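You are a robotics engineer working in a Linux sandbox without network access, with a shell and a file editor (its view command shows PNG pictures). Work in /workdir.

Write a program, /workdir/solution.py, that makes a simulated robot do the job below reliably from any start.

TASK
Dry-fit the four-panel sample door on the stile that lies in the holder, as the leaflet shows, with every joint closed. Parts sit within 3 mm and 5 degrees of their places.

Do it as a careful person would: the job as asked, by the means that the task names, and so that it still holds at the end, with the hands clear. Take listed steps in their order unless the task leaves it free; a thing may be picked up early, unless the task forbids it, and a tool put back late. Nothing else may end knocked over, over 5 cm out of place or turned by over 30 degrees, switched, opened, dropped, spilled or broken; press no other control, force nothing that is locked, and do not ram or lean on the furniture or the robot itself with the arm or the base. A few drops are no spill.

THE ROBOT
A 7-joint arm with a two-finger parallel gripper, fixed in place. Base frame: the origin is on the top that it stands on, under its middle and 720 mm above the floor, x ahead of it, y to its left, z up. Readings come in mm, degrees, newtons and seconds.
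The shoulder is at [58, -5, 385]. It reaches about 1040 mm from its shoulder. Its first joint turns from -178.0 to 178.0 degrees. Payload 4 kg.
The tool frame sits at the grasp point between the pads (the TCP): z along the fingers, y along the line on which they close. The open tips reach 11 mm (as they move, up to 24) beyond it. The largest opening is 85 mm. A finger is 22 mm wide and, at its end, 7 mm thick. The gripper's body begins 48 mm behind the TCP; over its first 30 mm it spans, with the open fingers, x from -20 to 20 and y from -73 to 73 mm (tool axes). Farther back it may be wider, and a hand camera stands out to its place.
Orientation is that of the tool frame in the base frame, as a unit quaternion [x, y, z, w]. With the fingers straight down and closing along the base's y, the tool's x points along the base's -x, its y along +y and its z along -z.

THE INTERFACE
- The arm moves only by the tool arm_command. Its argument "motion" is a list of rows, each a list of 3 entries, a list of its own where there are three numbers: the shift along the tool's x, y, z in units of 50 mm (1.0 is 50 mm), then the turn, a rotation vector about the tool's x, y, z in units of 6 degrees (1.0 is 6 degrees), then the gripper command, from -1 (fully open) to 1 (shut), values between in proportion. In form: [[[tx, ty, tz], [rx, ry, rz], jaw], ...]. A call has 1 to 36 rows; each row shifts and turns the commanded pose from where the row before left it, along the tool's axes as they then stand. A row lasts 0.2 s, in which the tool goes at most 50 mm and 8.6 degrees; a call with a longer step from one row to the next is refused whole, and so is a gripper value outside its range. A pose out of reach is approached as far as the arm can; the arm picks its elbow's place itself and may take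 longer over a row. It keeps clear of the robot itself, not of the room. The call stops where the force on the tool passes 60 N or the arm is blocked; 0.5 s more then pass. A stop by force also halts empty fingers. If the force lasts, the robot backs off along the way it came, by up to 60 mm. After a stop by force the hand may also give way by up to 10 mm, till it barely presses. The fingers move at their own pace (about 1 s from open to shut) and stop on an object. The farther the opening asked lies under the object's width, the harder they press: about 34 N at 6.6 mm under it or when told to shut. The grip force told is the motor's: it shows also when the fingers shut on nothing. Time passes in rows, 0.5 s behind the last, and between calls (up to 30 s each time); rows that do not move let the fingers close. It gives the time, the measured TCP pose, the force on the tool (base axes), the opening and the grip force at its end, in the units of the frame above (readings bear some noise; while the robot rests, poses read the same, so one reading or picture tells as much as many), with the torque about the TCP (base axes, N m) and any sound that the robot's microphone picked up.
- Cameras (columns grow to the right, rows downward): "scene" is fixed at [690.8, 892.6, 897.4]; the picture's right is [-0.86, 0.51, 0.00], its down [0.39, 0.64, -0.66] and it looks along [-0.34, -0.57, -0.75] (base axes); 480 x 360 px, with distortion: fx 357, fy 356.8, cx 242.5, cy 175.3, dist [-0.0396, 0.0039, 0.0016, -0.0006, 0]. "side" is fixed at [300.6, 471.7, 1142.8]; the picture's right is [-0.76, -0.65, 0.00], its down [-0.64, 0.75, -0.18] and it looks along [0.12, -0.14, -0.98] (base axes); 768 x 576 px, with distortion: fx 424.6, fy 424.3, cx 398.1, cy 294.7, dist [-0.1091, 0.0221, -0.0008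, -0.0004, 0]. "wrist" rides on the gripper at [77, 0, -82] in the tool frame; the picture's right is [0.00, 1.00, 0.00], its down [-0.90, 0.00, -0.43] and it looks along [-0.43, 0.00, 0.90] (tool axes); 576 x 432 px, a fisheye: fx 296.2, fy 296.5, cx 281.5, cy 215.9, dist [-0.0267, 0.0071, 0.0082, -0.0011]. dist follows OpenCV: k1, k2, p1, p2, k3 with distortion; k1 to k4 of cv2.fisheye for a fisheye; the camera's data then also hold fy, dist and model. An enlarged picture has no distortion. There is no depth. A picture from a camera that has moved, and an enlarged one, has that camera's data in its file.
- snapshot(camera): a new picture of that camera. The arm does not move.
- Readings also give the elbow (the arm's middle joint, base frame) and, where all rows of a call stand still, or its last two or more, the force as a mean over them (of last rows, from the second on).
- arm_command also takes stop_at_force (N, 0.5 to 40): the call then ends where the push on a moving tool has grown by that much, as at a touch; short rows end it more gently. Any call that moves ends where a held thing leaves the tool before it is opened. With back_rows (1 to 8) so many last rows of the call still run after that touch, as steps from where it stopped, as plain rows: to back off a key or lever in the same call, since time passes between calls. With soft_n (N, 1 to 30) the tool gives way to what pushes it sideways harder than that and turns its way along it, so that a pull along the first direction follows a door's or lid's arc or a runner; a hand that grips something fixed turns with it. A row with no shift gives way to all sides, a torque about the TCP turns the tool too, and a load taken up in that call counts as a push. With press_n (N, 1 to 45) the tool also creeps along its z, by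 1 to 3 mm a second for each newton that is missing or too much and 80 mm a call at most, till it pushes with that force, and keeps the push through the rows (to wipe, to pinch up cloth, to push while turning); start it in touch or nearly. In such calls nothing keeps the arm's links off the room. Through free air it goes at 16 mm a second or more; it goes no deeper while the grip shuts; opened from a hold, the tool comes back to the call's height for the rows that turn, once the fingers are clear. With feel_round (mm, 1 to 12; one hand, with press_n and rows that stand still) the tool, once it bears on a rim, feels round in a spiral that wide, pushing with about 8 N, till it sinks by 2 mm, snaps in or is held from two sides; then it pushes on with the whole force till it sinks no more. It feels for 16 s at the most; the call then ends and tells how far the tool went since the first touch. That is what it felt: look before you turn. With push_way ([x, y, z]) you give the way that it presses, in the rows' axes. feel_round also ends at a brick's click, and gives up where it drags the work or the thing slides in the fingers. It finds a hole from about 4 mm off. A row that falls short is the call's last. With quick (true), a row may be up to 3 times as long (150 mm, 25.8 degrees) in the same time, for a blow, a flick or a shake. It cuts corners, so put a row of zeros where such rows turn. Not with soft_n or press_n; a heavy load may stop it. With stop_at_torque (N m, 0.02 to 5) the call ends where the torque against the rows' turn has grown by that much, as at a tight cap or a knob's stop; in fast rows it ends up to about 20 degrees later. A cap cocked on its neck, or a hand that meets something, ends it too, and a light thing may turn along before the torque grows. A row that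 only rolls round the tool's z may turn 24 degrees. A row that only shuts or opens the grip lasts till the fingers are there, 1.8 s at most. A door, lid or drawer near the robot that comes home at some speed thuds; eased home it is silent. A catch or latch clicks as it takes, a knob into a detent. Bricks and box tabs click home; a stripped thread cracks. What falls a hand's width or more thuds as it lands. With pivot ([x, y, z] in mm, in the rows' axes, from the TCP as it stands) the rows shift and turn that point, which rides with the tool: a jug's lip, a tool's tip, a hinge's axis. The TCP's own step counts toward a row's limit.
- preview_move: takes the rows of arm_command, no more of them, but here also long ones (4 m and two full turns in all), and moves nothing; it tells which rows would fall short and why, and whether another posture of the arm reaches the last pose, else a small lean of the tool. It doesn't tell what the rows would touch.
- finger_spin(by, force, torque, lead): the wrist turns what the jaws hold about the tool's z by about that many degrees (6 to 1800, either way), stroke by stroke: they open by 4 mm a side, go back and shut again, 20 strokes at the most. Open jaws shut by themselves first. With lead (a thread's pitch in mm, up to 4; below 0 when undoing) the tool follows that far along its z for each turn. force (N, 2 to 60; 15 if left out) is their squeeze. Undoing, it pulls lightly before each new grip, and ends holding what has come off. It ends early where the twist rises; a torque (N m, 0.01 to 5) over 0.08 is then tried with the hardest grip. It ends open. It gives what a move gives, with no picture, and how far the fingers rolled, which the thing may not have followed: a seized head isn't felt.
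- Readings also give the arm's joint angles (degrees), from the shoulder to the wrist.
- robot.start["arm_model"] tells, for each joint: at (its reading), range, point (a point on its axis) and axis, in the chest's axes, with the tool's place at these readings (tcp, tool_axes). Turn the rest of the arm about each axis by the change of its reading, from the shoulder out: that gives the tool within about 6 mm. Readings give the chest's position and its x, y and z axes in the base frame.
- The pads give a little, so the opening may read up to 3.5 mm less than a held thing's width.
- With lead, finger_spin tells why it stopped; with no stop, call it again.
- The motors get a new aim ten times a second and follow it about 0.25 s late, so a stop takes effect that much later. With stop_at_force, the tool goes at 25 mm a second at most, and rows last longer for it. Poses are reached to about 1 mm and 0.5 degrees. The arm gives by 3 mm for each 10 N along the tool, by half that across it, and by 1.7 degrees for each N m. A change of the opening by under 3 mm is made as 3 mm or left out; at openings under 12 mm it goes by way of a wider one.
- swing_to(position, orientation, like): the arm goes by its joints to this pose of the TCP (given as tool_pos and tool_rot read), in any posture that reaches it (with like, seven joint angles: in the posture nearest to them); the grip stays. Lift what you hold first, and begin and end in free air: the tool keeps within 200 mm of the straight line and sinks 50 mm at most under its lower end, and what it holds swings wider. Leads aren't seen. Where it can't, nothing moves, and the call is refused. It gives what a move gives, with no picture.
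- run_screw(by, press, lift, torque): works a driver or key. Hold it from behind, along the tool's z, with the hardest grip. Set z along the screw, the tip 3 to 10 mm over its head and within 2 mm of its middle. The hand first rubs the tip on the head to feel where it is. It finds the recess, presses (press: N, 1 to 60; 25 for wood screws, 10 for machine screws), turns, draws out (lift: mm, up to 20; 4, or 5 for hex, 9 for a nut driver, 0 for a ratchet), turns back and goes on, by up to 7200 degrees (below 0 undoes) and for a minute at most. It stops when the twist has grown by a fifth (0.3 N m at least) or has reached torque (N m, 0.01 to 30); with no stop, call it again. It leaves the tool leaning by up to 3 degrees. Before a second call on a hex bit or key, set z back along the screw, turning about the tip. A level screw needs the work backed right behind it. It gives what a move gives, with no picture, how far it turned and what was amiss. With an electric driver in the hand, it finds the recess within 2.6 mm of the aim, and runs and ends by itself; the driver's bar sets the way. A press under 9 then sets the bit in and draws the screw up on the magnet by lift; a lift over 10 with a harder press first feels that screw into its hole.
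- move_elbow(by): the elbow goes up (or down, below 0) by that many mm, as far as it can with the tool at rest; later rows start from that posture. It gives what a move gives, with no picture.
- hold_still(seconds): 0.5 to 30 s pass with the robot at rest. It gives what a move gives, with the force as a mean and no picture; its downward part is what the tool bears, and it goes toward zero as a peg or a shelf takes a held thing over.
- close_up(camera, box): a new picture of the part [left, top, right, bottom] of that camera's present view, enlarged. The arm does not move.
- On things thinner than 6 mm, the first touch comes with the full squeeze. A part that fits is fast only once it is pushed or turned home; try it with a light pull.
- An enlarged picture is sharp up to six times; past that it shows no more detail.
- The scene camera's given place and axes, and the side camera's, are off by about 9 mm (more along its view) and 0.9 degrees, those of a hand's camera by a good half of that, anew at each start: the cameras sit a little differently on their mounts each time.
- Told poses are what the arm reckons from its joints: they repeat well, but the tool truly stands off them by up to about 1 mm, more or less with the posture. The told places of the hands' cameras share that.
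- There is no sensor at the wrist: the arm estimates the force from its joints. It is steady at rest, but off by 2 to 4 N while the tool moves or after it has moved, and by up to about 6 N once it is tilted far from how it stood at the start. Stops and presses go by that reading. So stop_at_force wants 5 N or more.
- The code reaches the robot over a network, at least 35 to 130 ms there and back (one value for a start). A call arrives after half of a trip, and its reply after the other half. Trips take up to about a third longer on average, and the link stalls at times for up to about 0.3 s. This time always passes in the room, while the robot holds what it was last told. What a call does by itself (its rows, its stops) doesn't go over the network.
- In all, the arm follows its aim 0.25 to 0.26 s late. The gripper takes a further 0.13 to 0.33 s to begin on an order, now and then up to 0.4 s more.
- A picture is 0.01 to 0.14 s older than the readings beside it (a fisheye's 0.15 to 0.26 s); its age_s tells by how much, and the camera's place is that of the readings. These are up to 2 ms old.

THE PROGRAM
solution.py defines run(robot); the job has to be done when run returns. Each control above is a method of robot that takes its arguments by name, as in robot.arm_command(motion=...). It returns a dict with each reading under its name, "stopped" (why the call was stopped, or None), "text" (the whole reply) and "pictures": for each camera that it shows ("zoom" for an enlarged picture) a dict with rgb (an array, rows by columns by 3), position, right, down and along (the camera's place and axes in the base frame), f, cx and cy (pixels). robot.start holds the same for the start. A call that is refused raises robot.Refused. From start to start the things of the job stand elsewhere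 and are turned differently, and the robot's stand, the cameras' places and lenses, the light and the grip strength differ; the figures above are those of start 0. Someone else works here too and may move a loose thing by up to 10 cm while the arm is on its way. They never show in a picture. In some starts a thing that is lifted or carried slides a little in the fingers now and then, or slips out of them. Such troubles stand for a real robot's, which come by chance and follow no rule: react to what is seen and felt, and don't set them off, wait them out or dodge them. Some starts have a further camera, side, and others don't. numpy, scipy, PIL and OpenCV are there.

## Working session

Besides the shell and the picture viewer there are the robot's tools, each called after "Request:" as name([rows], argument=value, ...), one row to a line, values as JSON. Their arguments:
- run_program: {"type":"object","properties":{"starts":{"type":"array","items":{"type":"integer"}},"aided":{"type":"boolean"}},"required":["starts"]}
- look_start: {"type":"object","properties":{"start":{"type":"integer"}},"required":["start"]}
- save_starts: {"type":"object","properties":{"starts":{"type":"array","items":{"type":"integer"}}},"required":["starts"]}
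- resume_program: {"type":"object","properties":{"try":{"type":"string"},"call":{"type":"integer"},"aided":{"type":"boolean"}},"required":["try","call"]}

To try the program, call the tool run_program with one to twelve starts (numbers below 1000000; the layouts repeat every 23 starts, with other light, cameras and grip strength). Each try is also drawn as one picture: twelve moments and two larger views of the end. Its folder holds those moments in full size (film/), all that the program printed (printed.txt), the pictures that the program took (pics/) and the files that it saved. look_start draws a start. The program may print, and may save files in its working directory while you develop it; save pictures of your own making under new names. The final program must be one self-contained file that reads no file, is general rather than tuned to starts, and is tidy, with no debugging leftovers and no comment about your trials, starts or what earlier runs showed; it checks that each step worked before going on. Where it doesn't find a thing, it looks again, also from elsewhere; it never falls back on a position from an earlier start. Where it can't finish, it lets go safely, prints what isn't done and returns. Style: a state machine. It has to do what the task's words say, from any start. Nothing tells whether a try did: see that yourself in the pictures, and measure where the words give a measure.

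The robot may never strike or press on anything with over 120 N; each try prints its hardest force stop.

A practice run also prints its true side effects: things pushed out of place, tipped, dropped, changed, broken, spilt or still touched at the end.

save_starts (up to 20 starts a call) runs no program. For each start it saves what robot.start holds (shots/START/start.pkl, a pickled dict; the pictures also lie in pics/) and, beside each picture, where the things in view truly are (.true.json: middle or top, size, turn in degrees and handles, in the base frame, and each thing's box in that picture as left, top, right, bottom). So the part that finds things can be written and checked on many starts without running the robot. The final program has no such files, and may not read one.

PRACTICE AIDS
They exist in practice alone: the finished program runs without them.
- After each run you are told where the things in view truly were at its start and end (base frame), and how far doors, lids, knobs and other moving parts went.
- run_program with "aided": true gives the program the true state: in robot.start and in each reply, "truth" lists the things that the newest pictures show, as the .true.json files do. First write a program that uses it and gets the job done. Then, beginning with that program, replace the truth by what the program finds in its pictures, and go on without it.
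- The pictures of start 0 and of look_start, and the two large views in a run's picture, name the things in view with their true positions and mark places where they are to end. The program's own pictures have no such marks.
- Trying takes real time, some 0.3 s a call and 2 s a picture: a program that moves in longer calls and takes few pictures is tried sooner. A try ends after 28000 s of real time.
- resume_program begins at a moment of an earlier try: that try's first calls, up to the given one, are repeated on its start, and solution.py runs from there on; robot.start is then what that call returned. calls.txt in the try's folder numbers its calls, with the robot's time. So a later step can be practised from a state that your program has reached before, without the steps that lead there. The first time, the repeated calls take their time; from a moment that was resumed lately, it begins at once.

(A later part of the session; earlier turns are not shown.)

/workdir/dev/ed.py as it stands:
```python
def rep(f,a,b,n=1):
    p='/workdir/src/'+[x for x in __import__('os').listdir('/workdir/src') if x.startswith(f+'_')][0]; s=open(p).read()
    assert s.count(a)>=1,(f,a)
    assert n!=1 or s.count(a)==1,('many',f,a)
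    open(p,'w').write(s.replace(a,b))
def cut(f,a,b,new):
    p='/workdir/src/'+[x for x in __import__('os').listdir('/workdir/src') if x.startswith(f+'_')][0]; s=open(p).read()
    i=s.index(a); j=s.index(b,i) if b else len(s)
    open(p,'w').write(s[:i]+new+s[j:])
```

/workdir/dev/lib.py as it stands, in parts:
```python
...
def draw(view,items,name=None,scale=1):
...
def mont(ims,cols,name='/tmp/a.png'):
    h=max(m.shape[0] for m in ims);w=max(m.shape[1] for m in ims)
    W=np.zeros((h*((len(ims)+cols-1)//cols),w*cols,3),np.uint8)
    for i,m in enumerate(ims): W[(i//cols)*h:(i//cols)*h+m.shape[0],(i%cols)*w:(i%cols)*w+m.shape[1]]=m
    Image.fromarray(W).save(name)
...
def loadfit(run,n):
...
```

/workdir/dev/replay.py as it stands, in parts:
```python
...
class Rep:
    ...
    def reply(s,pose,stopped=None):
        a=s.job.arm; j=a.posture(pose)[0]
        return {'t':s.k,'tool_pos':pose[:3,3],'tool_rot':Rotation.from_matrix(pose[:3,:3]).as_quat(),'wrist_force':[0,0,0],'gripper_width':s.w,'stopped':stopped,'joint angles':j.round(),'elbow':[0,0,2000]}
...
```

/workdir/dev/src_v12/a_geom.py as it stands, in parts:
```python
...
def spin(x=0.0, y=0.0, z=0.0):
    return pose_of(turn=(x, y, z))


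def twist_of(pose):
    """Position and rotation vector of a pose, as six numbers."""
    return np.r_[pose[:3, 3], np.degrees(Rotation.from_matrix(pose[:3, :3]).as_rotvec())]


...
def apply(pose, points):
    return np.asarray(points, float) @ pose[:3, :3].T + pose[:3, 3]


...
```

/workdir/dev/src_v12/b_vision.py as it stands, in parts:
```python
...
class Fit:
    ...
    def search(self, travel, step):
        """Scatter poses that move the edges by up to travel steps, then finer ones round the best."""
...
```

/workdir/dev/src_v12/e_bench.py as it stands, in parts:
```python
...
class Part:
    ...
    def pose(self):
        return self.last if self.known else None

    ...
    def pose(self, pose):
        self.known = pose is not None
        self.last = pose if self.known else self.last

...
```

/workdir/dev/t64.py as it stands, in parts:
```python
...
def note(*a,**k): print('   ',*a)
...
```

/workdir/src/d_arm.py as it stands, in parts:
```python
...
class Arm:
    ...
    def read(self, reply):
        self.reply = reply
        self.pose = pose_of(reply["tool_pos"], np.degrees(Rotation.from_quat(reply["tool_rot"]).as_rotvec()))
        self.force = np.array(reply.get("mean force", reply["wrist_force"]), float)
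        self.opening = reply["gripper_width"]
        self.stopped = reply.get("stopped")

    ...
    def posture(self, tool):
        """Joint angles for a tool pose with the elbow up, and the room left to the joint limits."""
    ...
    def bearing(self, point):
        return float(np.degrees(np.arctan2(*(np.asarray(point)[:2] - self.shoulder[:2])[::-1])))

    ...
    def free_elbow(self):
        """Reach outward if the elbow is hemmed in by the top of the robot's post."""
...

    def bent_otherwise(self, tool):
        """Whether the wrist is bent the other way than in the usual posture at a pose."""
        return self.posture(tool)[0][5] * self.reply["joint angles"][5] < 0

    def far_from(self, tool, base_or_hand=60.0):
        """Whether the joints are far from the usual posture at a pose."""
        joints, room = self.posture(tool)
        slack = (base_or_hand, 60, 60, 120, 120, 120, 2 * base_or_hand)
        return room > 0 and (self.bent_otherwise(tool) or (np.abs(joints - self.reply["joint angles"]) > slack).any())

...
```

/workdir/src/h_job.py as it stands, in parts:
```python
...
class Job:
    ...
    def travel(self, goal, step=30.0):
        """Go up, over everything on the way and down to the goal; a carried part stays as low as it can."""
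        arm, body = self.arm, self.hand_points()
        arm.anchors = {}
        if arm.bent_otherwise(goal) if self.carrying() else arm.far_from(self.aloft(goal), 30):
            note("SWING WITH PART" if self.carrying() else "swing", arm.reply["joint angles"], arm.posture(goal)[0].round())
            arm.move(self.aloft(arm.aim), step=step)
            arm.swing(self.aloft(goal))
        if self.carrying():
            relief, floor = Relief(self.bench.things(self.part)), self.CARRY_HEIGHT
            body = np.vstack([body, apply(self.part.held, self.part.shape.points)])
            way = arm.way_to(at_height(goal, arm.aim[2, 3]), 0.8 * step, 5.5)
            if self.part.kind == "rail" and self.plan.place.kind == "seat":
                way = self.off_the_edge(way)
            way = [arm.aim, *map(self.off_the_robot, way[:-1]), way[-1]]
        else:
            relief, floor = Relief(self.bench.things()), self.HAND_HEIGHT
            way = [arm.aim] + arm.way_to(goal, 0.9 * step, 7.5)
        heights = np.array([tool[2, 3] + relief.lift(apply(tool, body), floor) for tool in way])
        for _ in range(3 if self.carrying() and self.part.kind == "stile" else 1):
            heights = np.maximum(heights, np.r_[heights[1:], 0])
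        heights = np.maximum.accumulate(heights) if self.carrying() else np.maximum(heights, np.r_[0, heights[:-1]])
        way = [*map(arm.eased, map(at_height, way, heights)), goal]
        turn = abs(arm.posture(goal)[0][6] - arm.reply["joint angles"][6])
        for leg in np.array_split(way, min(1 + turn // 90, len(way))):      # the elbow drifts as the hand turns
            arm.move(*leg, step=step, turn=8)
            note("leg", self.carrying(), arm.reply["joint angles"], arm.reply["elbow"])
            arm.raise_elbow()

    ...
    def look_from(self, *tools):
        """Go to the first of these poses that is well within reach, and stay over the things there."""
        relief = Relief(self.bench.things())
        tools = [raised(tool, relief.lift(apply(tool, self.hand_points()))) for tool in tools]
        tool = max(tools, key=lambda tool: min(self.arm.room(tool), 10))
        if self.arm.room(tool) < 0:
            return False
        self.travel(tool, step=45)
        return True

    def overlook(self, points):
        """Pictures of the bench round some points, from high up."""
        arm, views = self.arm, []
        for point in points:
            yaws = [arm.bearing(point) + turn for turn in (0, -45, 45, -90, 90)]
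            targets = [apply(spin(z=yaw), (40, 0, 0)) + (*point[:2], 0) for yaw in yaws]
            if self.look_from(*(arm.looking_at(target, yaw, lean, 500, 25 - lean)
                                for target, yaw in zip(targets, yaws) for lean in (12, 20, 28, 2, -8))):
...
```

```bash
cd /workdir && awk 'NR>=470 && NR<=700' runs/067_start173/log.txt | grep -v "steer\|^leg\|^swing\|^elbow\|^\[(" | cut -c1-175 | head -120
```

```text
hunt short muntin (step 4) [416. 396.  19.  95. -36. -44.] #101
hull [8.42 7.82 7.79]
fallen [(0.91, 1092), (0.46, 1405), (0.91, 1093), (0.46, 1405), (0.92, 1092), (0.46, 1405)]
found [418.9 391.7  12.8  82.3 -41.5 -42.3] 0.9152194074002635 [0.92 0.94 0.91 0.97 0.89 0.92] #102
== CHOOSE short muntin (step 4) 745.4 [54.7, 36.2, -0.3, 77.5, 3.4, 66.8, 81.8]
== APPROACH short muntin (step 4) 745.4 [54.7, 36.2, -0.3, 77.5, 3.4, 66.8, 81.8]
plan 42.9 [ 43.  12.   0. -49. -94.  94.] 2 30.0 open 46.0 aside 0 short 0.0 slot [301. 613.  69.  82. -60.  82.] tilts 54.79235116587165 35.28665543834199
   fit [-0.2  -1.15  0.34 -0.2   0.04 -0.67] sup [0.97 1.   0.98 1.   0.95 1.  ] seen [21. 23. 90. 83. 31. 15.] score 0.98 #103
== GRASP short muntin (step 4) 790.2 [74.0, 69.5, 1.4, 53.4, 39.7, 95.7, -136.9]
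   fit [-0.26  0.14  0.09 -0.06 -0.01  0.01] sup [0.82 0.98 0.96 0.99 0.92 0.93] seen [34. 20. 83. 76. 30. 19.] score 0.93 #104
opening 30.0 force [-1.61  4.52  2.13] off [ 0.11 -0.7   0.28  0.05  0.17 -0.07]
   fit [-0.21 -0.16  1.15 -0.32 -0.33  0.09] sup [0.78 0.97 0.95 0.99 0.85 0.96] seen [32. 21. 57. 59. 17. 22.] score 0.91 #105
   in hand [ 0.12 -0.21  0.39 -0.35 -0.42  0.25]
== CARRY short muntin (step 4) 803.9 [74.4, 83.3, 2.2, 46.5, 38.8, 90.8, -141.2]
== ALIGN short muntin (step 4) 819.7 [76.1, 56.5, -14.0, 81.1, 65.7, 48.7, 67.0]
   fit [-3.94 -0.25 -0.42  0.03  0.34  1.18] sup [0.92 0.67 0.85 0.88 0.78 0.77] seen [33. 23. 60. 61. 18. 21.] score 0.85 #106
   in hand [-3.81 -0.48 -0.06 -0.32 -0.08  1.43]
   fit [-0.69 -1.65 -2.36  0.06 -0.   -0.1 ] sup [0.97 0.85 0.89 0.87 0.9  0.89] seen [ 73. 185. 410. 158. 167.  99.] score 0.91 #107
   fit [-0.33 -0.73 -0.94  0.03  0.07  0.2 ] sup [1.   0.97 1.   0.99 1.   0.97] seen [178. 421. 211.  73. 129. 184.] score 0.98 #108
   fit [ 2.19  1.67 -0.56  0.15  0.04  0.01] sup [0.91 0.76 0.88 0.92 0.82 0.83] seen [34. 23. 60. 61. 19. 21.] score 0.89 #109
   fit [-0.02 -0.01 -0.03  0.2  -0.02 -0.  ] sup [0.91 0.86 0.89 0.93 0.83 0.86] seen [34. 51. 61. 79. 19. 32.] score 0.92 #110
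   in hand [-1.68  1.23 -0.66  0.02 -0.05  1.44]
== ENTER short muntin (step 4) 822.1 [75.2, 57.1, -14.4, 80.9, 65.3, 47.8, 67.1]
   fit [ 0.1  -0.22 -0.08  0.11 -0.12  0.02] sup [0.94 0.93 0.85 0.88 0.79 0.95] seen [34. 23. 60. 62. 19. 21.] score 0.89 #111
   fit [-0.04 -0.07  0.03 -0.15  0.01 -0.02] sup [0.94 0.95 0.86 0.91 0.8  0.96] seen [35. 51. 61. 79. 19. 32.] score 0.94 #112
   in hand [-1.61  0.94 -0.71 -0.02 -0.17  1.44]
   higher end -3.28 [ 0.08 -0.35  4.67 -0.27 -0.17 -0.08]
== LOWER short muntin (step 4) 829.4 [75.7, 58.6, -13.6, 80.9, 66.3, 46.7, 65.5]
seated at [ 0.25 -0.81  2.47 -0.27 -0.17 -0.08] [-0.9  2.8  0.6] stopped in row 3: the force on the tool changed by as much as was asked; the commanded pose now lies on the ro
== RELEASE short muntin (step 4) 831.1 [75.7, 58.9, -13.5, 80.8, 66.4, 46.5, 65.3]
== CHOOSE short muntin (step 4) 836.0 [74.2, 53.3, -16.4, 80.3, 62.4, 51.1, 71.6]
== APPROACH short muntin (step 4) 836.0 [74.2, 53.3, -16.4, 80.3, 62.4, 51.1, 71.6]
plan 26.1 [ 41.  -0. -12.  -0. -45.  -0.] 1 26.0 open 42.0 aside 0 short 0.0 spot [ 237. -371.   15.  180.    0.   -0.] tilts 45.14749645056755 45.000000000000014
   fit [-3.46  0.73 -0.32 -0.13 -0.19  0.48] sup [0.94 0.92 0.9  0.94 0.87 0.91] seen [16. 48. 18. 21. 14. 39.] score 0.89 #113
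== GRASP short muntin (step 4) 851.9 [42.1, 42.3, -15.7, 93.6, -58.1, 29.9, 104.1]
   fit [-0.29 -0.1   0.48  0.    0.04  0.03] sup [0.84 0.92 0.72 0.9  0.68 0.94] seen [17. 52. 20. 28. 15. 38.] score 0.87 #114
opening 26.1 force [ 0.74 -0.83 -0.78] off [-0.09  0.02  0.43 -0.11 -0.15 -0.18]
   fit [ 0.06  0.13 -0.65  0.04 -0.07  0.22] sup [0.81 0.91 0.78 0.92 0.73 0.9 ] seen [15. 37. 18. 20. 14. 28.] score 0.88 #115
   in hand [ 0.46 -0.03 -0.79 -0.01  0.08  0.43]
== CARRY short muntin (step 4) 865.7 [35.4, 58.1, -27.1, 94.5, -67.6, 16.8, 125.1]
== ALIGN short muntin (step 4) 880.3 [-32.0, 70.8, 15.7, 76.0, 14.7, 69.6, 32.9]
   fit [ 0.7  -0.13 -0.1   0.32  0.19 -0.1 ] sup [0.78 0.86 0.55 0.84 0.49 0.87] seen [15. 40. 19. 23. 14. 30.] score 0.8 #116
   in hand [ 1.16 -0.15 -0.89  0.31  0.27  0.32]
== ENTER short muntin (step 4) 881.8 [-31.9, 72.1, 15.9, 75.6, 14.6, 68.9, 32.2]
== LOWER short muntin (step 4) 881.8 [-31.9, 72.1, 15.9, 75.6, 14.6, 68.9, 32.2]
seated at [ 0.27  0.25  0.13  0.03 -0.02  0.05] [0.96 1.82 8.57] stopped in row 5: the force on the tool changed by as much as was asked; the commanded pose now lies on the ro
== RELEASE short muntin (step 4) 883.3 [-32.0, 73.5, 15.8, 75.0, 14.5, 68.3, 31.9]
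== CHOOSE short muntin (step 4) 888.1 [-31.6, 66.6, 16.2, 78.0, 15.3, 71.7, 33.6]
== APPROACH short muntin (step 4) 888.1 [-31.6, 66.6, 16.2, 78.0, 15.3, 71.7, 33.6]
plan 7.1 [ 18.   0.  17. 178.  -0.  23.] 1 26.0 open 42.0 aside 0 short 0 seat [265. 131. 121.   0.   0. -90.] tilts 15.015905970964802 14.983946706986211
   fit [-1.07 -0.07 -0.59  0.08  0.11  0.05] sup [0.97 0.99 0.95 1.   0.96 0.97] seen [ 28. 148.  25. 132.  16.  50.] score 0.98 #117
== GRASP short muntin (step 4) 902.9 [-53.1, 38.5, -1.5, 99.6, 16.2, 52.5, -139.2]
   fit [-0.12 -0.   -0.12 -0.03  0.06  0.01] sup [0.91 0.99 0.96 1.   0.94 0.99] seen [ 27. 146.  16. 126.  14.  52.] score 0.98 #118
opening 26.1 force [0.   1.04 0.06] off [-0.24 -0.29 -0.19  0.03 -0.26 -0.1 ]
   fit [-0.09  0.14 -0.71 -0.02 -0.26  0.11] sup [0.99 0.97 1.   0.99 0.99 0.94] seen [17. 77. 28. 61.  7. 32.] score 0.98 #119
   in hand [ 0.27 -0.12 -0.92 -0.02 -0.52 -0.  ]
== CARRY short muntin (step 4) 916.8 [-55.5, 49.8, 2.7, 107.9, 19.9, 31.8, -140.2]
== ALIGN short muntin (step 4) 936.2 [-12.4, 58.1, -103.9, 126.6, 50.2, 94.4, 154.6]
   fit [ 1.02 -0.63 -3.66 -0.04 -1.05  0.23] sup [0.08 0.4  0.41 0.43 0.17 0.37] seen [17. 82. 27. 64.  7. 33.] score 0.34 #120
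   fit [-0.37  2.57  3.91 -0.1   2.34  0.44] sup [0.08 0.33 0.42 0.35 0.14 0.24] seen [18. 86. 36. 70.  8. 32.] score 0.29 #121
   fit [ 2.19  2.04 -0.84 -0.38 -2.7  -0.46] sup [0.22 0.36 0.26 0.35 0.14 0.39] seen [17. 96. 17. 71.  7. 42.] score 0.35 #122
   fit [ 1.47  1.11  9.81 -0.23 -0.8   0.24] sup [0.06 0.37 0.43 0.33 0.14 0.45] seen [17. 78. 38. 64. 10. 30.] score 0.3 #123
   fit [-2.23  1.76  3.2   0.07  2.7  -0.47] sup [0.19 0.32 0.23 0.29 0.25 0.42] seen [17. 92. 16. 66.  7. 43.] score 0.29 #124
   fit [-2.38  0.44 -0.66 -0.18  3.8   0.32] sup [0.4  0.44 0.56 0.4  0.44 0.65] seen [15. 53. 22. 46. 16. 24.] score 0.44 #125
   fit [ 2.39  0.66 -0.67 -0.22 -4.17  0.4 ] sup [0.18 0.41 0.15 0.4  0.06 0.47] seen [ 19. 105.   7.  83.  10.  45.] score 0.37 #126
   fit [ -2.92   0.75 -11.84   0.93   4.19   0.64] sup [0.4  0.39 0.35 0.37 0.24 0.44] seen [ 18. 107.  22.  77.  15.  53.] score 0.38 #127
   fit [-0.38  0.62 -0.16 -0.25 -0.48  0.1 ] sup [0.38 0.41 0.45 0.37 0.74 0.58] seen [15. 46. 19. 40.  9. 25.] score 0.42 #128
== SET_DOWN short muntin (step 4) 936.2 [-12.4, 58.1, -103.9, 126.6, 50.2, 94.4, 154.6]
SHORT [-198.5  102.3 -250.5   26.1  -11.  -134. ] [-0.4  1.1 -0.1] stopped in row 10: the held thing left the tool; the commanded pose is now the measured one
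TROUBLE Trouble('the arm stopped short: stopped in row 10: the held thing left the tool; the commanded pose is now the measured one')
== RECOVER short muntin (step 4) 939.2 [-3.8, 44.7, -92.9, 124.0, 46.3, 75.7, 113.6]
== SURVEY short muntin (step 4) 951.8 [49.2, 2.5, -6.0, 115.8, 5.4, 68.3, 168.8]
survey #129
place [(0.48, array([0.5 , 0.43]), 671), (0.96, array([0.96, 0.97]), 699), (0.46, array([0.58, 0.35]), 755), (0.96, array([0.96, 0.97]), 700)]
place [(0.82, array([0.94, 0.78]), 4848), (0.82, array([0.94, 0.79]), 4853), (0.82, array([0.94, 0.79]), 4851), (0.82, array([0.94, 0.79]), 4850)]
slots [[0.85, 0.34, 0.4, 0.67], [0.43, 0.34, 0.32, 0.94]]
place [(0.82, array([1.  , 0.84]), 1447), (0.84, array([1.  , 0.86]), 1420), (0.84, array([1.  , 0.86]), 1418), (0.63, array([0.68, 0.58]), 2065)]
place [(0.99, array([0.96, 1.  ]), 1112), (0.99, array([0.96, 1.  ]), 1112), (0.57, array([0.9 , 0.54]), 670), (0.41, array([0.53, 0.39]), 631)]
== HUNT short muntin (step 4) 977.5 [61.9, 48.3, -5.9, 41.8, 5.8, 61.8, -2.4]
hull [1.74]
hunt short muntin (step 4) [307. 302.  26.  -9.   4. -92.] #130
hull [4.46 4.19 4.09]
fallen [(0.36, 468), (0.23, 1048), (0.43, 554), (0.3, 1010), (0.36, 421), (0.17, 886)]
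hull [1.26]
hunt short muntin (step 4) [318.  32.  62. -82.  69. 111.] #131
hull [4.77 4.52 4.49]
fallen [(0.39, 630), (0.42, 983), (0.38, 786), (0.45, 1102), (0.31, 710), (0.33, 1003)]
hull [1.07]
hunt short muntin (step 4) [142. 224.  18.  32.  -5.  13.] #132
hull [7.06 6.87 6.52]
fallen [(0.8, 699), (0.44, 815), (0.8, 703), (0.38, 897), (0.8, 699), (0.4, 879)]
found [139.8 220.6  12.7  89.5  13.4  13.5] 0.7969262170738471 [0.84 0.79 0.79 0.86 0.8  0.85] #133
== CHOOSE short muntin (step 4) 1092.2 [41.1, 7.3, 3.3, 127.2, -18.6, 56.6, 134.0]
== APPROACH short muntin (step 4) 1092.2 [41.1, 7.3, 3.3, 127.2, -18.6, 56.6, 134.0]
plan 69.9 [  24.   12.    0.    0.  127. -127.] 2 30.0 open 46.0 aside 0 short 0.0 spot [ 285. -347.   13.    0. -127. -127.] tilts 0.2806957206447193 0.0
   fit [ 0.69 -1.4   0.1   0.02 -0.09  0.19] sup [0.58 0.77 0.96 1.   0.86 0.69] seen [18. 32. 73. 69. 22. 13.] score 0.9 #134
== GRASP short muntin (step 4) 1125.5 [53.1, 19.4, -8.2, 134.9, 6.6, 25.6, 130.5]
   fit [ 0.62 -0.1   0.46 -0.02 -0.1  -0.02] sup [0.42 0.95 0.69 0.72 0.51 0.67] seen [11. 18. 51. 50. 19. 21.] score 0.73 #135
opening 30.0 force [1.81 2.58 0.46] off [-0.27  0.08 -0.45  0.08 -0.08 -0.3 ]
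   fit [-0. -0.  0. -0. -0. -0.] sup [0. 0. 0. 0. 0. 0.] seen [0. 0. 0. 0. 0. 0.] score 0.0 #136
   fit [ 0. -0.  0. -0. -0. -0.] sup [0. 0. 0. 0. 0. 0.] seen [0. 0. 0. 0. 0. 0.] score 0.0 #137
   fit [ 0. -0.  0. -0. -0. -0.] sup [0. 0. 0. 0. 0. 0.] seen [0. 0. 0. 0. 0. 0.] score 0.0 #138
   fit [ 0.  0.  0. -0. -0. -0.] sup [0. 0. 0. 0. 0. 0.] seen [0. 0. 0. 0. 0. 0.] score 0.0 #139
   fit [ 0.  0.  0.  0. -0. -0.] sup [0. 0. 0. 0. 0. 0.] seen [0. 0. 0. 0. 0. 0.] score 0.0 #140
   fit [ 0.  0.  0.  0. -0. -0.] sup [0. 0. 0. 0. 0. 0.] seen [0. 0. 0. 0. 0. 0.] score 0.0 #141
   fit [-0.  0.  0. -0. -0. -0.] sup [0. 0. 0. 0. 0. 0.] seen [0. 0. 0. 0. 0. 0.] score 0.0 #142
   fit [ 0.  0.  0. -0. -0. -0.] sup [0. 0. 0. 0. 0. 0.] seen [0. 0. 0. 0. 0. 0.] score 0.0 #143
   fit [-0.  0.  0.  0. -0.  0.] sup [0. 0. 0. 0. 0. 0.] seen [0. 0. 0. 0. 0. 0.] score 0.0 #144
TROUBLE Trouble('the part is not in the fingers as it should be')
== RECOVER short muntin (step 4) 1137.2 [68.2, 53.6, 3.9, 143.2, 9.9, -17.5, 121.8]
== SURVEY short muntin (step 4) 1145.8 [52.1, -4.3, -12.2, 122.5, -0.9, 61.0, 133.3]
survey #145
still there short muntin (step 4) 0.94 504
place [(0.96, array([0.96, 0.97]), 1033), (0.96, array([0.96, 0.97]), 1033), (0.76, array([0.87, 0.54]), 763), (0.96, array([0.96, 0.97]), 1033)]
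place [(0.83, array([0.9 , 0.82]), 3742), (0.82, array([0.9 , 0.82]), 3732), (0.83, array([0.9 , 0.82]), 3732), (0.82, array([0.9 , 0.82]), 3733)]
slots [[0.89, 0.44, 0.43, 0.6], [0.38, 0.33, 0.39, 0.85]]
place [(0.83, array([0.87, 0.85]), 1693), (0.84, array([0.87, 0.85]), 1693)]
place [(0.95, array([0.86, 0.96]), 1242), (0.96, array([0.88, 0.96]), 1240), (0.44, array([0.75, 0.39]), 1171), (0.48, array([0.45, 0.44]), 1211), (0.49, array([0.51, 0.47]), 
== CHOOSE short muntin (step 4) 1181.7 [73.7, 39.9, -4.4, 50.5, 3.3, 77.8, -1.8]
== APPROACH short muntin (step 4) 1181.7 [73.7, 39.9, -4.4, 50.5, 3.3, 77.8, -1.8]
```

```bash
cd /workdir && cat > dev/t91.py <<'P'
exec(open('/workdir/dev/lib.py').read())
ims=[]
for n in map(int,sys.argv[2:]):
    d=loadfit(sys.argv[1],n); v=d['views'][0]
    im=draw(v,[(d['shape'],d['pose'])]); ims.append(cv2.resize(im,None,fx=min(430/im.shape[1],330/im.shape[0]),fy=min(430/im.shape[1],330/im.shape[0])))
    print(n,v.pose[:3,3],twist_of(d['pose']))
mont(ims,3)
P
python3 dev/t91.py 067_start173 119 120 134 135 136
```

```text
119 [ 170.83 -372.24  129.34] [ 238.37 -371.63   13.71   -0.17   -0.1  -179.76]
120 [265.76  62.43 368.25] [264.18 129.6  249.59  -0.85  -0.77 -89.85]
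134 [128.8  216.94 271.59] [140.52 220.67  11.32  89.59  13.17  13.6 ]
135 [ 94.   205.24 164.39] [141.25 220.42  11.22  89.58  13.11  13.51]
136 [ 94.3  204.94 104.99] [141.25 220.42  11.22  89.58  13.11  13.51]
```

View /tmp/a.png

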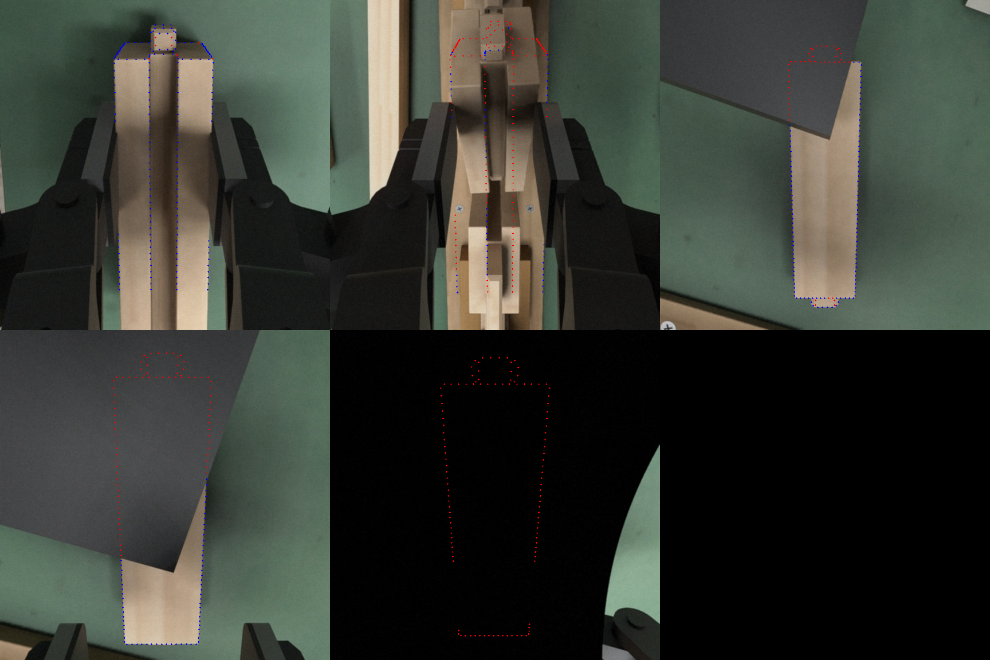

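```bash
cd /workdir && for s in 116 134 24 33; do echo "## $s"; grep -A14 "WITH PART" runs/067_start$s/log.txt | grep -v "steer\|^elbow" | cut -c1-150 | awk '/WITH PART/{n=0} {n++} n<=7'; done; grep -B8 -A6 "could not follow" runs/067_start127/log.txt | cut -c1-200; grep -B4 -A2 "near the robot" runs/067_start127/log.txt | cut -c1-200 | head -12
```

```text
## 116
SWING WITH PART [70.2, 53.0, -11.1, 102.0, -9.6, -8.3, 53.5] [  67.   36.    0.   85.   12.   87. -160.]
freed (99.0, 155.0, 774.0) [111.1, 236.9, 729.0] [79.1, 35.2, 3.0, 55.4, -9.1, 55.7, 43.4] None
swing [  67.18   29.08    0.     66.37   12.57  112.24 -155.11] [68.6, 29.2, 2.6, 66.3, 11.9, 112.2, -153.8] None [-0.19  0.21 -0.12  0.04  0.21 -0.16
leg True [67.6, 35.9, 1.1, 84.9, 11.2, 87.1, -160.1] [159.0, 226.1, 725.9]
== ALIGN long panel (step 3) 1192.6 [67.6, 35.9, 1.1, 84.9, 11.2, 87.1, -160.1]
   fit [-0.65 -1.31  0.08  0.02  0.24  0.05] sup [0.73 0.93 0.85 0.91 0.68 0.9 ] seen [  4. 106.   9.  86.   4.  45.] score 0.92 #182
   in hand [-2.2  -0.41  1.12 -0.28  0.55 -0.1 ]
## 134
SWING WITH PART [61.9, 46.2, -6.5, 89.0, -42.1, 31.2, -124.9] [ 72.  68.   0. 126.  16. -76.   5.]
swing refused
leg True [52.8, 15.6, -20.1, 92.6, -27.2, 34.0, -51.9] [131.9, 85.0, 791.1]
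leg True [42.5, 79.8, -37.8, 125.1, 10.3, -66.1, 47.6] [368.7, 274.1, 463.0]
== ALIGN long panel (step 3) 949.5 [67.2, 68.8, -6.1, 126.0, 15.7, -74.0, 11.1]
   fit [ 1.02 -1.09 -5.11  0.13 -4.54 -0.1 ] sup [0.96 0.93 0.99 0.91 0.99 0.93] seen [  3. 137.   6.  89.   2.  61.] score 0.93 #92
   in hand [ 1.17 -1.16 -3.97 -0.17 -4.23  0.33]
## 24
SWING WITH PART [38.9, 63.5, -39.4, 114.2, -47.4, -12.9, 106.9] [86. 62.  0. 79. 90. 50. 46.]
SHORT [-163.1    0.2  282.5   -0.1   -0.3   -0. ] [ 1.4  -0.97 -1.33] INDUCED DROP at row 0
TROUBLE Trouble('the arm stopped short: INDUCED DROP at row 0')
== RECOVER long panel (step 5) 1410.3 [47.5, 44.8, -26.2, 115.1, -53.9, 4.8, 102.2]
== SURVEY long panel (step 5) 1418.6 [67.3, 18.9, 2.2, 104.0, -34.7, 41.3, 70.6]
swing [67.3, 18.9, 2.2, 104.0, -34.7, 41.3, 70.6] [-5.  4.  0. 98.  0. 86.  0.]
swing [-5.1   4.15  0.   98.31  0.   85.53  0.02] [0.5, 3.8, 6.5, 98.7, -0.4, 85.3, 0.9] None [0.2  0.3  0.08 0.12 0.19 0.08]
SWING WITH PART [44.1, 61.4, -34.3, 111.8, -38.6, -8.5, 94.6] [85. 65.  0. 78. 91. 50. 46.]
swing [85.39 40.73  0.   67.91 65.74 57.65 87.45] [85.3, 40.6, 0.0, 68.0, 65.7, 57.5, 87.7] None [-0.19 -0.07 -0.42 -0.02  0.08 -0.1 ]
leg True [90.0, 65.4, 9.0, 77.5, 84.9, 44.4, 46.5] [64.9, 383.0, 559.1]
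== ALIGN long panel (step 5) 1661.2 [90.0, 65.4, 9.0, 77.5, 84.9, 44.4, 46.5]
   fit [-0.23 -0.34  0.11  0.04 -0.07  0.1 ] sup [0.95 0.93 0.86 0.92 0.89 0.95] seen [ 32.  78. 152.  36.  69.  55.] score 0.88 #208
   in hand [-1.88 -0.69 -0.93 -0.02 -1.4   0.05]
   fit [-0.75 -0.58 -1.03  0.1   0.    0.04] sup [0.32 1.   0.99 0.99 1.   0.92] seen [  3. 127. 154. 158.  61.  26.] score 0.99 #209
## 33
SWING WITH PART [56.4, 54.2, -6.1, 77.6, -18.7, 24.2, -138.0] [ 51.  67.   0. 103.  39. -54.  -7.]
swing refused
leg True [36.9, 31.6, -30.7, 78.5, -6.9, 33.1, -58.2] [237.8, 126.0, 745.0]
leg True [24.2, 78.0, -40.2, 102.4, 25.0, -33.7, 38.3] [437.2, 162.0, 476.9]
== ALIGN short panel (step 5) 1332.4 [42.8, 68.3, -11.3, 103.1, 37.5, -48.1, 2.6]
   fit [-1.    0.37  0.93 -0.11  0.18 -0.23] sup [0.98 0.97 1.   0.98 0.99 0.96] seen [  4. 122.   5.  84.   2.  49.] score 0.97 #152
   in hand [-1.21  0.02  0.57 -0.18  0.47 -0.07]
   fit [ 0.25  0.39 -0.08 -0.1  -0.01 -0.04] sup [0.99 0.96 0.87 0.88 0.9  0.98] seen [ 46.  66. 105.  21.  41.  51.] score 0.9 #216
== GRASP long panel (step 5) 1998.0 [62.1, 14.1, -6.2, 123.0, -42.9, 25.2, 75.8]
   fit [ 0.09 -0.39 -0.16  0.01 -0.02 -0.07] sup [0.98 0.94 0.87 0.93 0.91 0.98] seen [ 45.  87. 101.  38.  40.  59.] score 0.9 #217
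opening 70.4 force [1.85 3.02 0.44] off [-0.29  0.85  0.27  0.07 -0.14 -0.17]
   fit [-0.82 -0.29 -0.96 -0.01  0.55  0.27] sup [0.98 0.93 0.85 0.93 0.89 0.97] seen [45. 72. 65. 33. 25. 51.] score 0.9 #218
   in hand [-0.97  0.23 -0.28 -0.03  0.37  0.13]
== CARRY long panel (step 5) 2016.6 [90.3, 58.8, 34.6, 134.7, -125.7, 56.7, 159.2]
SHORT [  25.7 -100.9    0.5   12.5   19.5   36.6] [-1.8  1.7 -1.8] None
TROUBLE Trouble('the arm stopped short: it could not follow')
== RECOVER long panel (step 5) 2020.6 [92.0, 10.4, 22.5, 117.8, -22.8, 27.7, 69.9]
== CARRY long panel (step 5) 2024.7 [93.3, 8.1, 23.5, 115.0, -18.4, 32.2, 65.3]
INDUCE long panel (step 5) 3
SHORT [-113.3  -79.7 -202.5    1.9   39.2   59.5] [-0.09 -1.04  2.78] INDUCED DROP at row 3
TROUBLE Trouble('the arm stopped short: INDUCED DROP at row 3')
== RECOVER long panel (step 5) 2031.3 [79.0, 13.8, -4.0, 103.9, 25.9, 38.3, 44.6]
leg False [73.9, 32.7, -0.3, 86.0, -3.2, 61.7, -80.9] [127.9, 216.9, 739.2]
swing [73.9, 32.7, -0.3, 86.0, -3.2, 61.7, -80.9] [82. 40.  0. 72. -0. 71. -0.]
swing [81.81 37.42  0.   63.51 -0.   82.07 -0.03] [80.6, 37.4, -2.3, 63.6, 1.4, 81.9, -0.9] None [-0.05 -0.2   0.11 -0.05  0.08  0.05]
leg False [80.2, 40.4, -2.7, 71.5, 1.8, 71.0, -1.3] [112.2, 268.1, 705.0]
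SHORT [ 88.5   0.7  30.    0.  -15.7  -0.1] [ 0.2  0.4 -0.3] stopped in row 5: the arm was blocked (arm near the robot's body); the commanded pose is now the measured one
TROUBLE Trouble("the arm stopped short: stopped in row 5: the arm was blocked (arm near the robot's body); the commanded pose is now the measured one")
== RECOVER long panel (step 5) 1079.7 [79.7, 24.7, -2.5, 101.8, 1.5, 44.4, -1.0]
freed (94.0, 152.0, 776.1) [105.0, 219.0, 741.1] [79.9, 32.2, -3.0, 77.6, 1.9, 61.2, -1.2] None
--
leg False [74.2, 31.9, 0.5, 85.0, -3.6, 63.2, -80.9] [126.1, 212.0, 742.0]
swing [74.2, 31.9, 0.5, 85.0, -3.6, 63.2, -80.9] [82. 40.  0. 70. -0. 73. -0.]
swing [81.6  37.67  0.   63.65 -0.   81.68 -0.03] [80.2, 37.8, -2.5, 63.6, 1.6, 81.7, -1.1] None [-0.23  0.17  0.08  0.03 -0.01  0.16]
```

```bash
cd /workdir && python3 - <<'P'
import glob,re,numpy as np
ok=[];blk=[]
for f in glob.glob('runs/0[3-6]*/log.txt'):
    L=open(f).read().split('\n')
    for i,l in enumerate(L):
        m=re.search(r'\[(-?[\d.]+(?:, -?[\d.]+){6})\]',l)
        if m and (l.startswith('==') or l.startswith('leg')):
            j=np.array(eval(m.group(1)))
            (blk if l.startswith('== RECOVER') and 'near the robot' in L[i-1] else ok).append(j)
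ok=np.array(ok);blk=np.array(blk)
print(len(ok),len(blk)); print(np.unique(blk[:,:3].round(),axis=0).tolist())
for b in range(56,100,3):
    m=(ok[:,0]>=b)&(ok[:,0]<b+3)&(np.abs(ok[:,2])<12)
    print(b,m.sum(),np.sort(ok[m,1])[:8].round() , np.histogram(ok[m,1],[-20,0,10,15,20,25,30])[0])
P
```

```text
14263 6
[[76.0, 8.0, -9.0], [80.0, 25.0, -2.0], [80.0, 26.0, -3.0], [81.0, 22.0, -5.0], [92.0, 21.0, -4.0]]
56 369 [-3.  2.  2.  2.  2.  3.  4.  4.] [ 1 32 10 48 72 61]
59 529 [-7. -7. -3. -2. -1.  2.  2.  2.] [  5  57  14  50 109  79]
62 648 [-8. -8. -7. -7. -7. -3. -2. -2.] [10 25 10  9 18 38]
65 465 [-4. -2.  2.  2.  3.  3.  3.  3.] [ 2 30 10  8  6 21]
68 276 [-4. -0.  2.  3.  8. 10. 10. 10.] [ 2  3 17  7 10 17]
71 261 [ 1.  2.  4.  4.  4. 11. 11. 11.] [ 0  5  6  2 13 10]
74 225 [ 2.  3.  4.  4.  4.  6. 10. 12.] [ 0  7  3  3  6 36]
77 168 [ 2. 14. 16. 17. 19. 19. 19. 19.] [ 0  1  1  6  4 24]
80 152 [ 7. 21. 22. 22. 22. 22. 25. 26.] [ 0  1  0  0  5 19]
83 73 [22. 22. 22. 22. 22. 22. 22. 29.] [0 0 0 0 7 1]
86 18 [-6. -5. -5. -5. 32. 46. 46. 46.] [4 0 0 0 0 0]
89 20 [-6. -5. -5. 21. 23. 40. 40. 47.] [3 0 0 0 2 0]
92 11 [11. 23. 23. 23. 25. 25. 33. 45.] [0 0 1 0 3 2]
95 15 [40. 40. 40. 43. 43. 61. 61. 61.] [0 0 0 0 0 0]
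98 0 [] [0 0 0 0 0 0]
```

```bash
cd /workdir && python3 - <<'P'
exec(open('dev/ed.py').read())
cut('d','    def bent_otherwise(self','    def far_from(self','''    def bent_back(self, tool):
        """Whether the wrist is bent backward, as it would not be in the usual posture at a pose."""
        return self.reply["joint angles"][5] < 0 < self.posture(tool)[0][5]

''')
rep('d','self.bent_otherwise(tool)','self.bent_back(tool)')
rep('h','arm.bent_otherwise(goal)','arm.bent_back(goal)')
rep('h','''        self.travel(tool, step=45)
        return True
''','''        try:
            self.travel(tool, step=45)
        except Trouble:
            if not self.arm.hemmed_in():
                raise
            note("HEMMED", self.arm.reply["joint angles"], self.arm.stopped)
            self.arm.free_elbow()
            return False
        return True
''')
P
grep -n -A12 "def free_elbow" src/d_arm.py; grep -n -B3 -A25 "def approach" src/h_job.py | grep -n "failures\|look_from"
```

```text
163:    def free_elbow(self):
164-        """Reach outward if the elbow is hemmed in by the top of the robot's post."""
165-        x, y, z = self.reply["elbow"]
166-        if x < 115 and y > 115 and z > 760:
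167-            outward = apply(spin(z=self.bearing(self.aim[:3, 3])), (90, 0, 15))
168-            self.follow([shift(*outward) @ self.aim], step=10, stop_at_force=12)
169-            note("freed", (x, y, z), self.reply["elbow"], self.reply["joint angles"], self.stopped)
170-            self.raise_elbow()
171-
172-    def bent_back(self, tool):
173-        """Whether the wrist is bent backward, as it would not be in the usual posture at a pose."""
174-        return self.reply["joint angles"][5] < 0 < self.posture(tool)[0][5]
175-
14:345-        part.failures.append(tool)
15:346-        if not self.look_from(above, raised(tool, 150), raised(tool, 70), tool @ shift(z=-150), tool @ shift(z=-90)):
23:354-            part.failures.pop()
```

```bash
cd /workdir && python3 - <<'P'
exec(open('dev/ed.py').read())
cut('d','    def free_elbow(self','            outward = apply(spin(z=self.bearing(self.aim','''    def hemmed_in(self):
        """Whether the elbow is close beside the top of the robot's post."""
        x, y, z = self.reply["elbow"]
        return x < 115 and y > 115 and z > 760

    def free_elbow(self):
        """Reach outward if the elbow is hemmed in."""
        if self.hemmed_in():
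''')
rep('d','note("freed", (x, y, z), ','note("freed", ')
P
sed -n 160,200p src/d_arm.py; python3 dev/final.py; sh dev/drop.sh "{'panel':0.2,'muntin':0.15,'rail':0.1,'stile':0.15}" 1 72
```

```text
            self.read(self.robot.move_elbow(by=float(max(sunk, 0) + 50)))
            note("elbow", sunk, self.reply["joint angles"], self.stopped, between(self.aim, self.pose))

    def hemmed_in(self):
        """Whether the elbow is close beside the top of the robot's post."""
        x, y, z = self.reply["elbow"]
        return x < 115 and y > 115 and z > 760

    def free_elbow(self):
        """Reach outward if the elbow is hemmed in."""
        if self.hemmed_in():
            outward = apply(spin(z=self.bearing(self.aim[:3, 3])), (90, 0, 15))
            self.follow([shift(*outward) @ self.aim], step=10, stop_at_force=12)
            note("freed", self.reply["elbow"], self.reply["joint angles"], self.stopped)
            self.raise_elbow()

    def bent_back(self, tool):
        """Whether the wrist is bent backward, as it would not be in the usual posture at a pose."""
        return self.reply["joint angles"][5] < 0 < self.posture(tool)[0][5]

    def far_from(self, tool, base_or_hand=60.0):
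        """Whether the joints are far from the usual posture at a pose."""
        joints, room = self.posture(tool)
        slack = (base_or_hand, 60, 60, 120, 120, 120, 2 * base_or_hand)
        return room > 0 and (self.bent_back(tool) or (np.abs(joints - self.reply["joint angles"]) > slack).any())

    def swing(self, tool):
        """Go by the joints to a pose, and to the usual posture there; stay where there is no such way."""
        self.free_elbow()
        try:
            self.read(self.robot.swing_to(position=tool[:3, 3].tolist(), like=self.posture(tool)[0].tolist(),
                                          orientation=Rotation.from_matrix(tool[:3, :3]).as_quat().tolist()))
        except self.robot.Refused:
            note("swing refused")
            return
        note("swing", self.posture(tool)[0], self.reply["joint angles"], self.stopped, between(tool, self.pose))
        self.aim = self.pose
        if self.stopped:
            raise Trouble(f"the arm stopped short: {self.stopped}")

    def wait(self, seconds):
2437 lines; long: []
```

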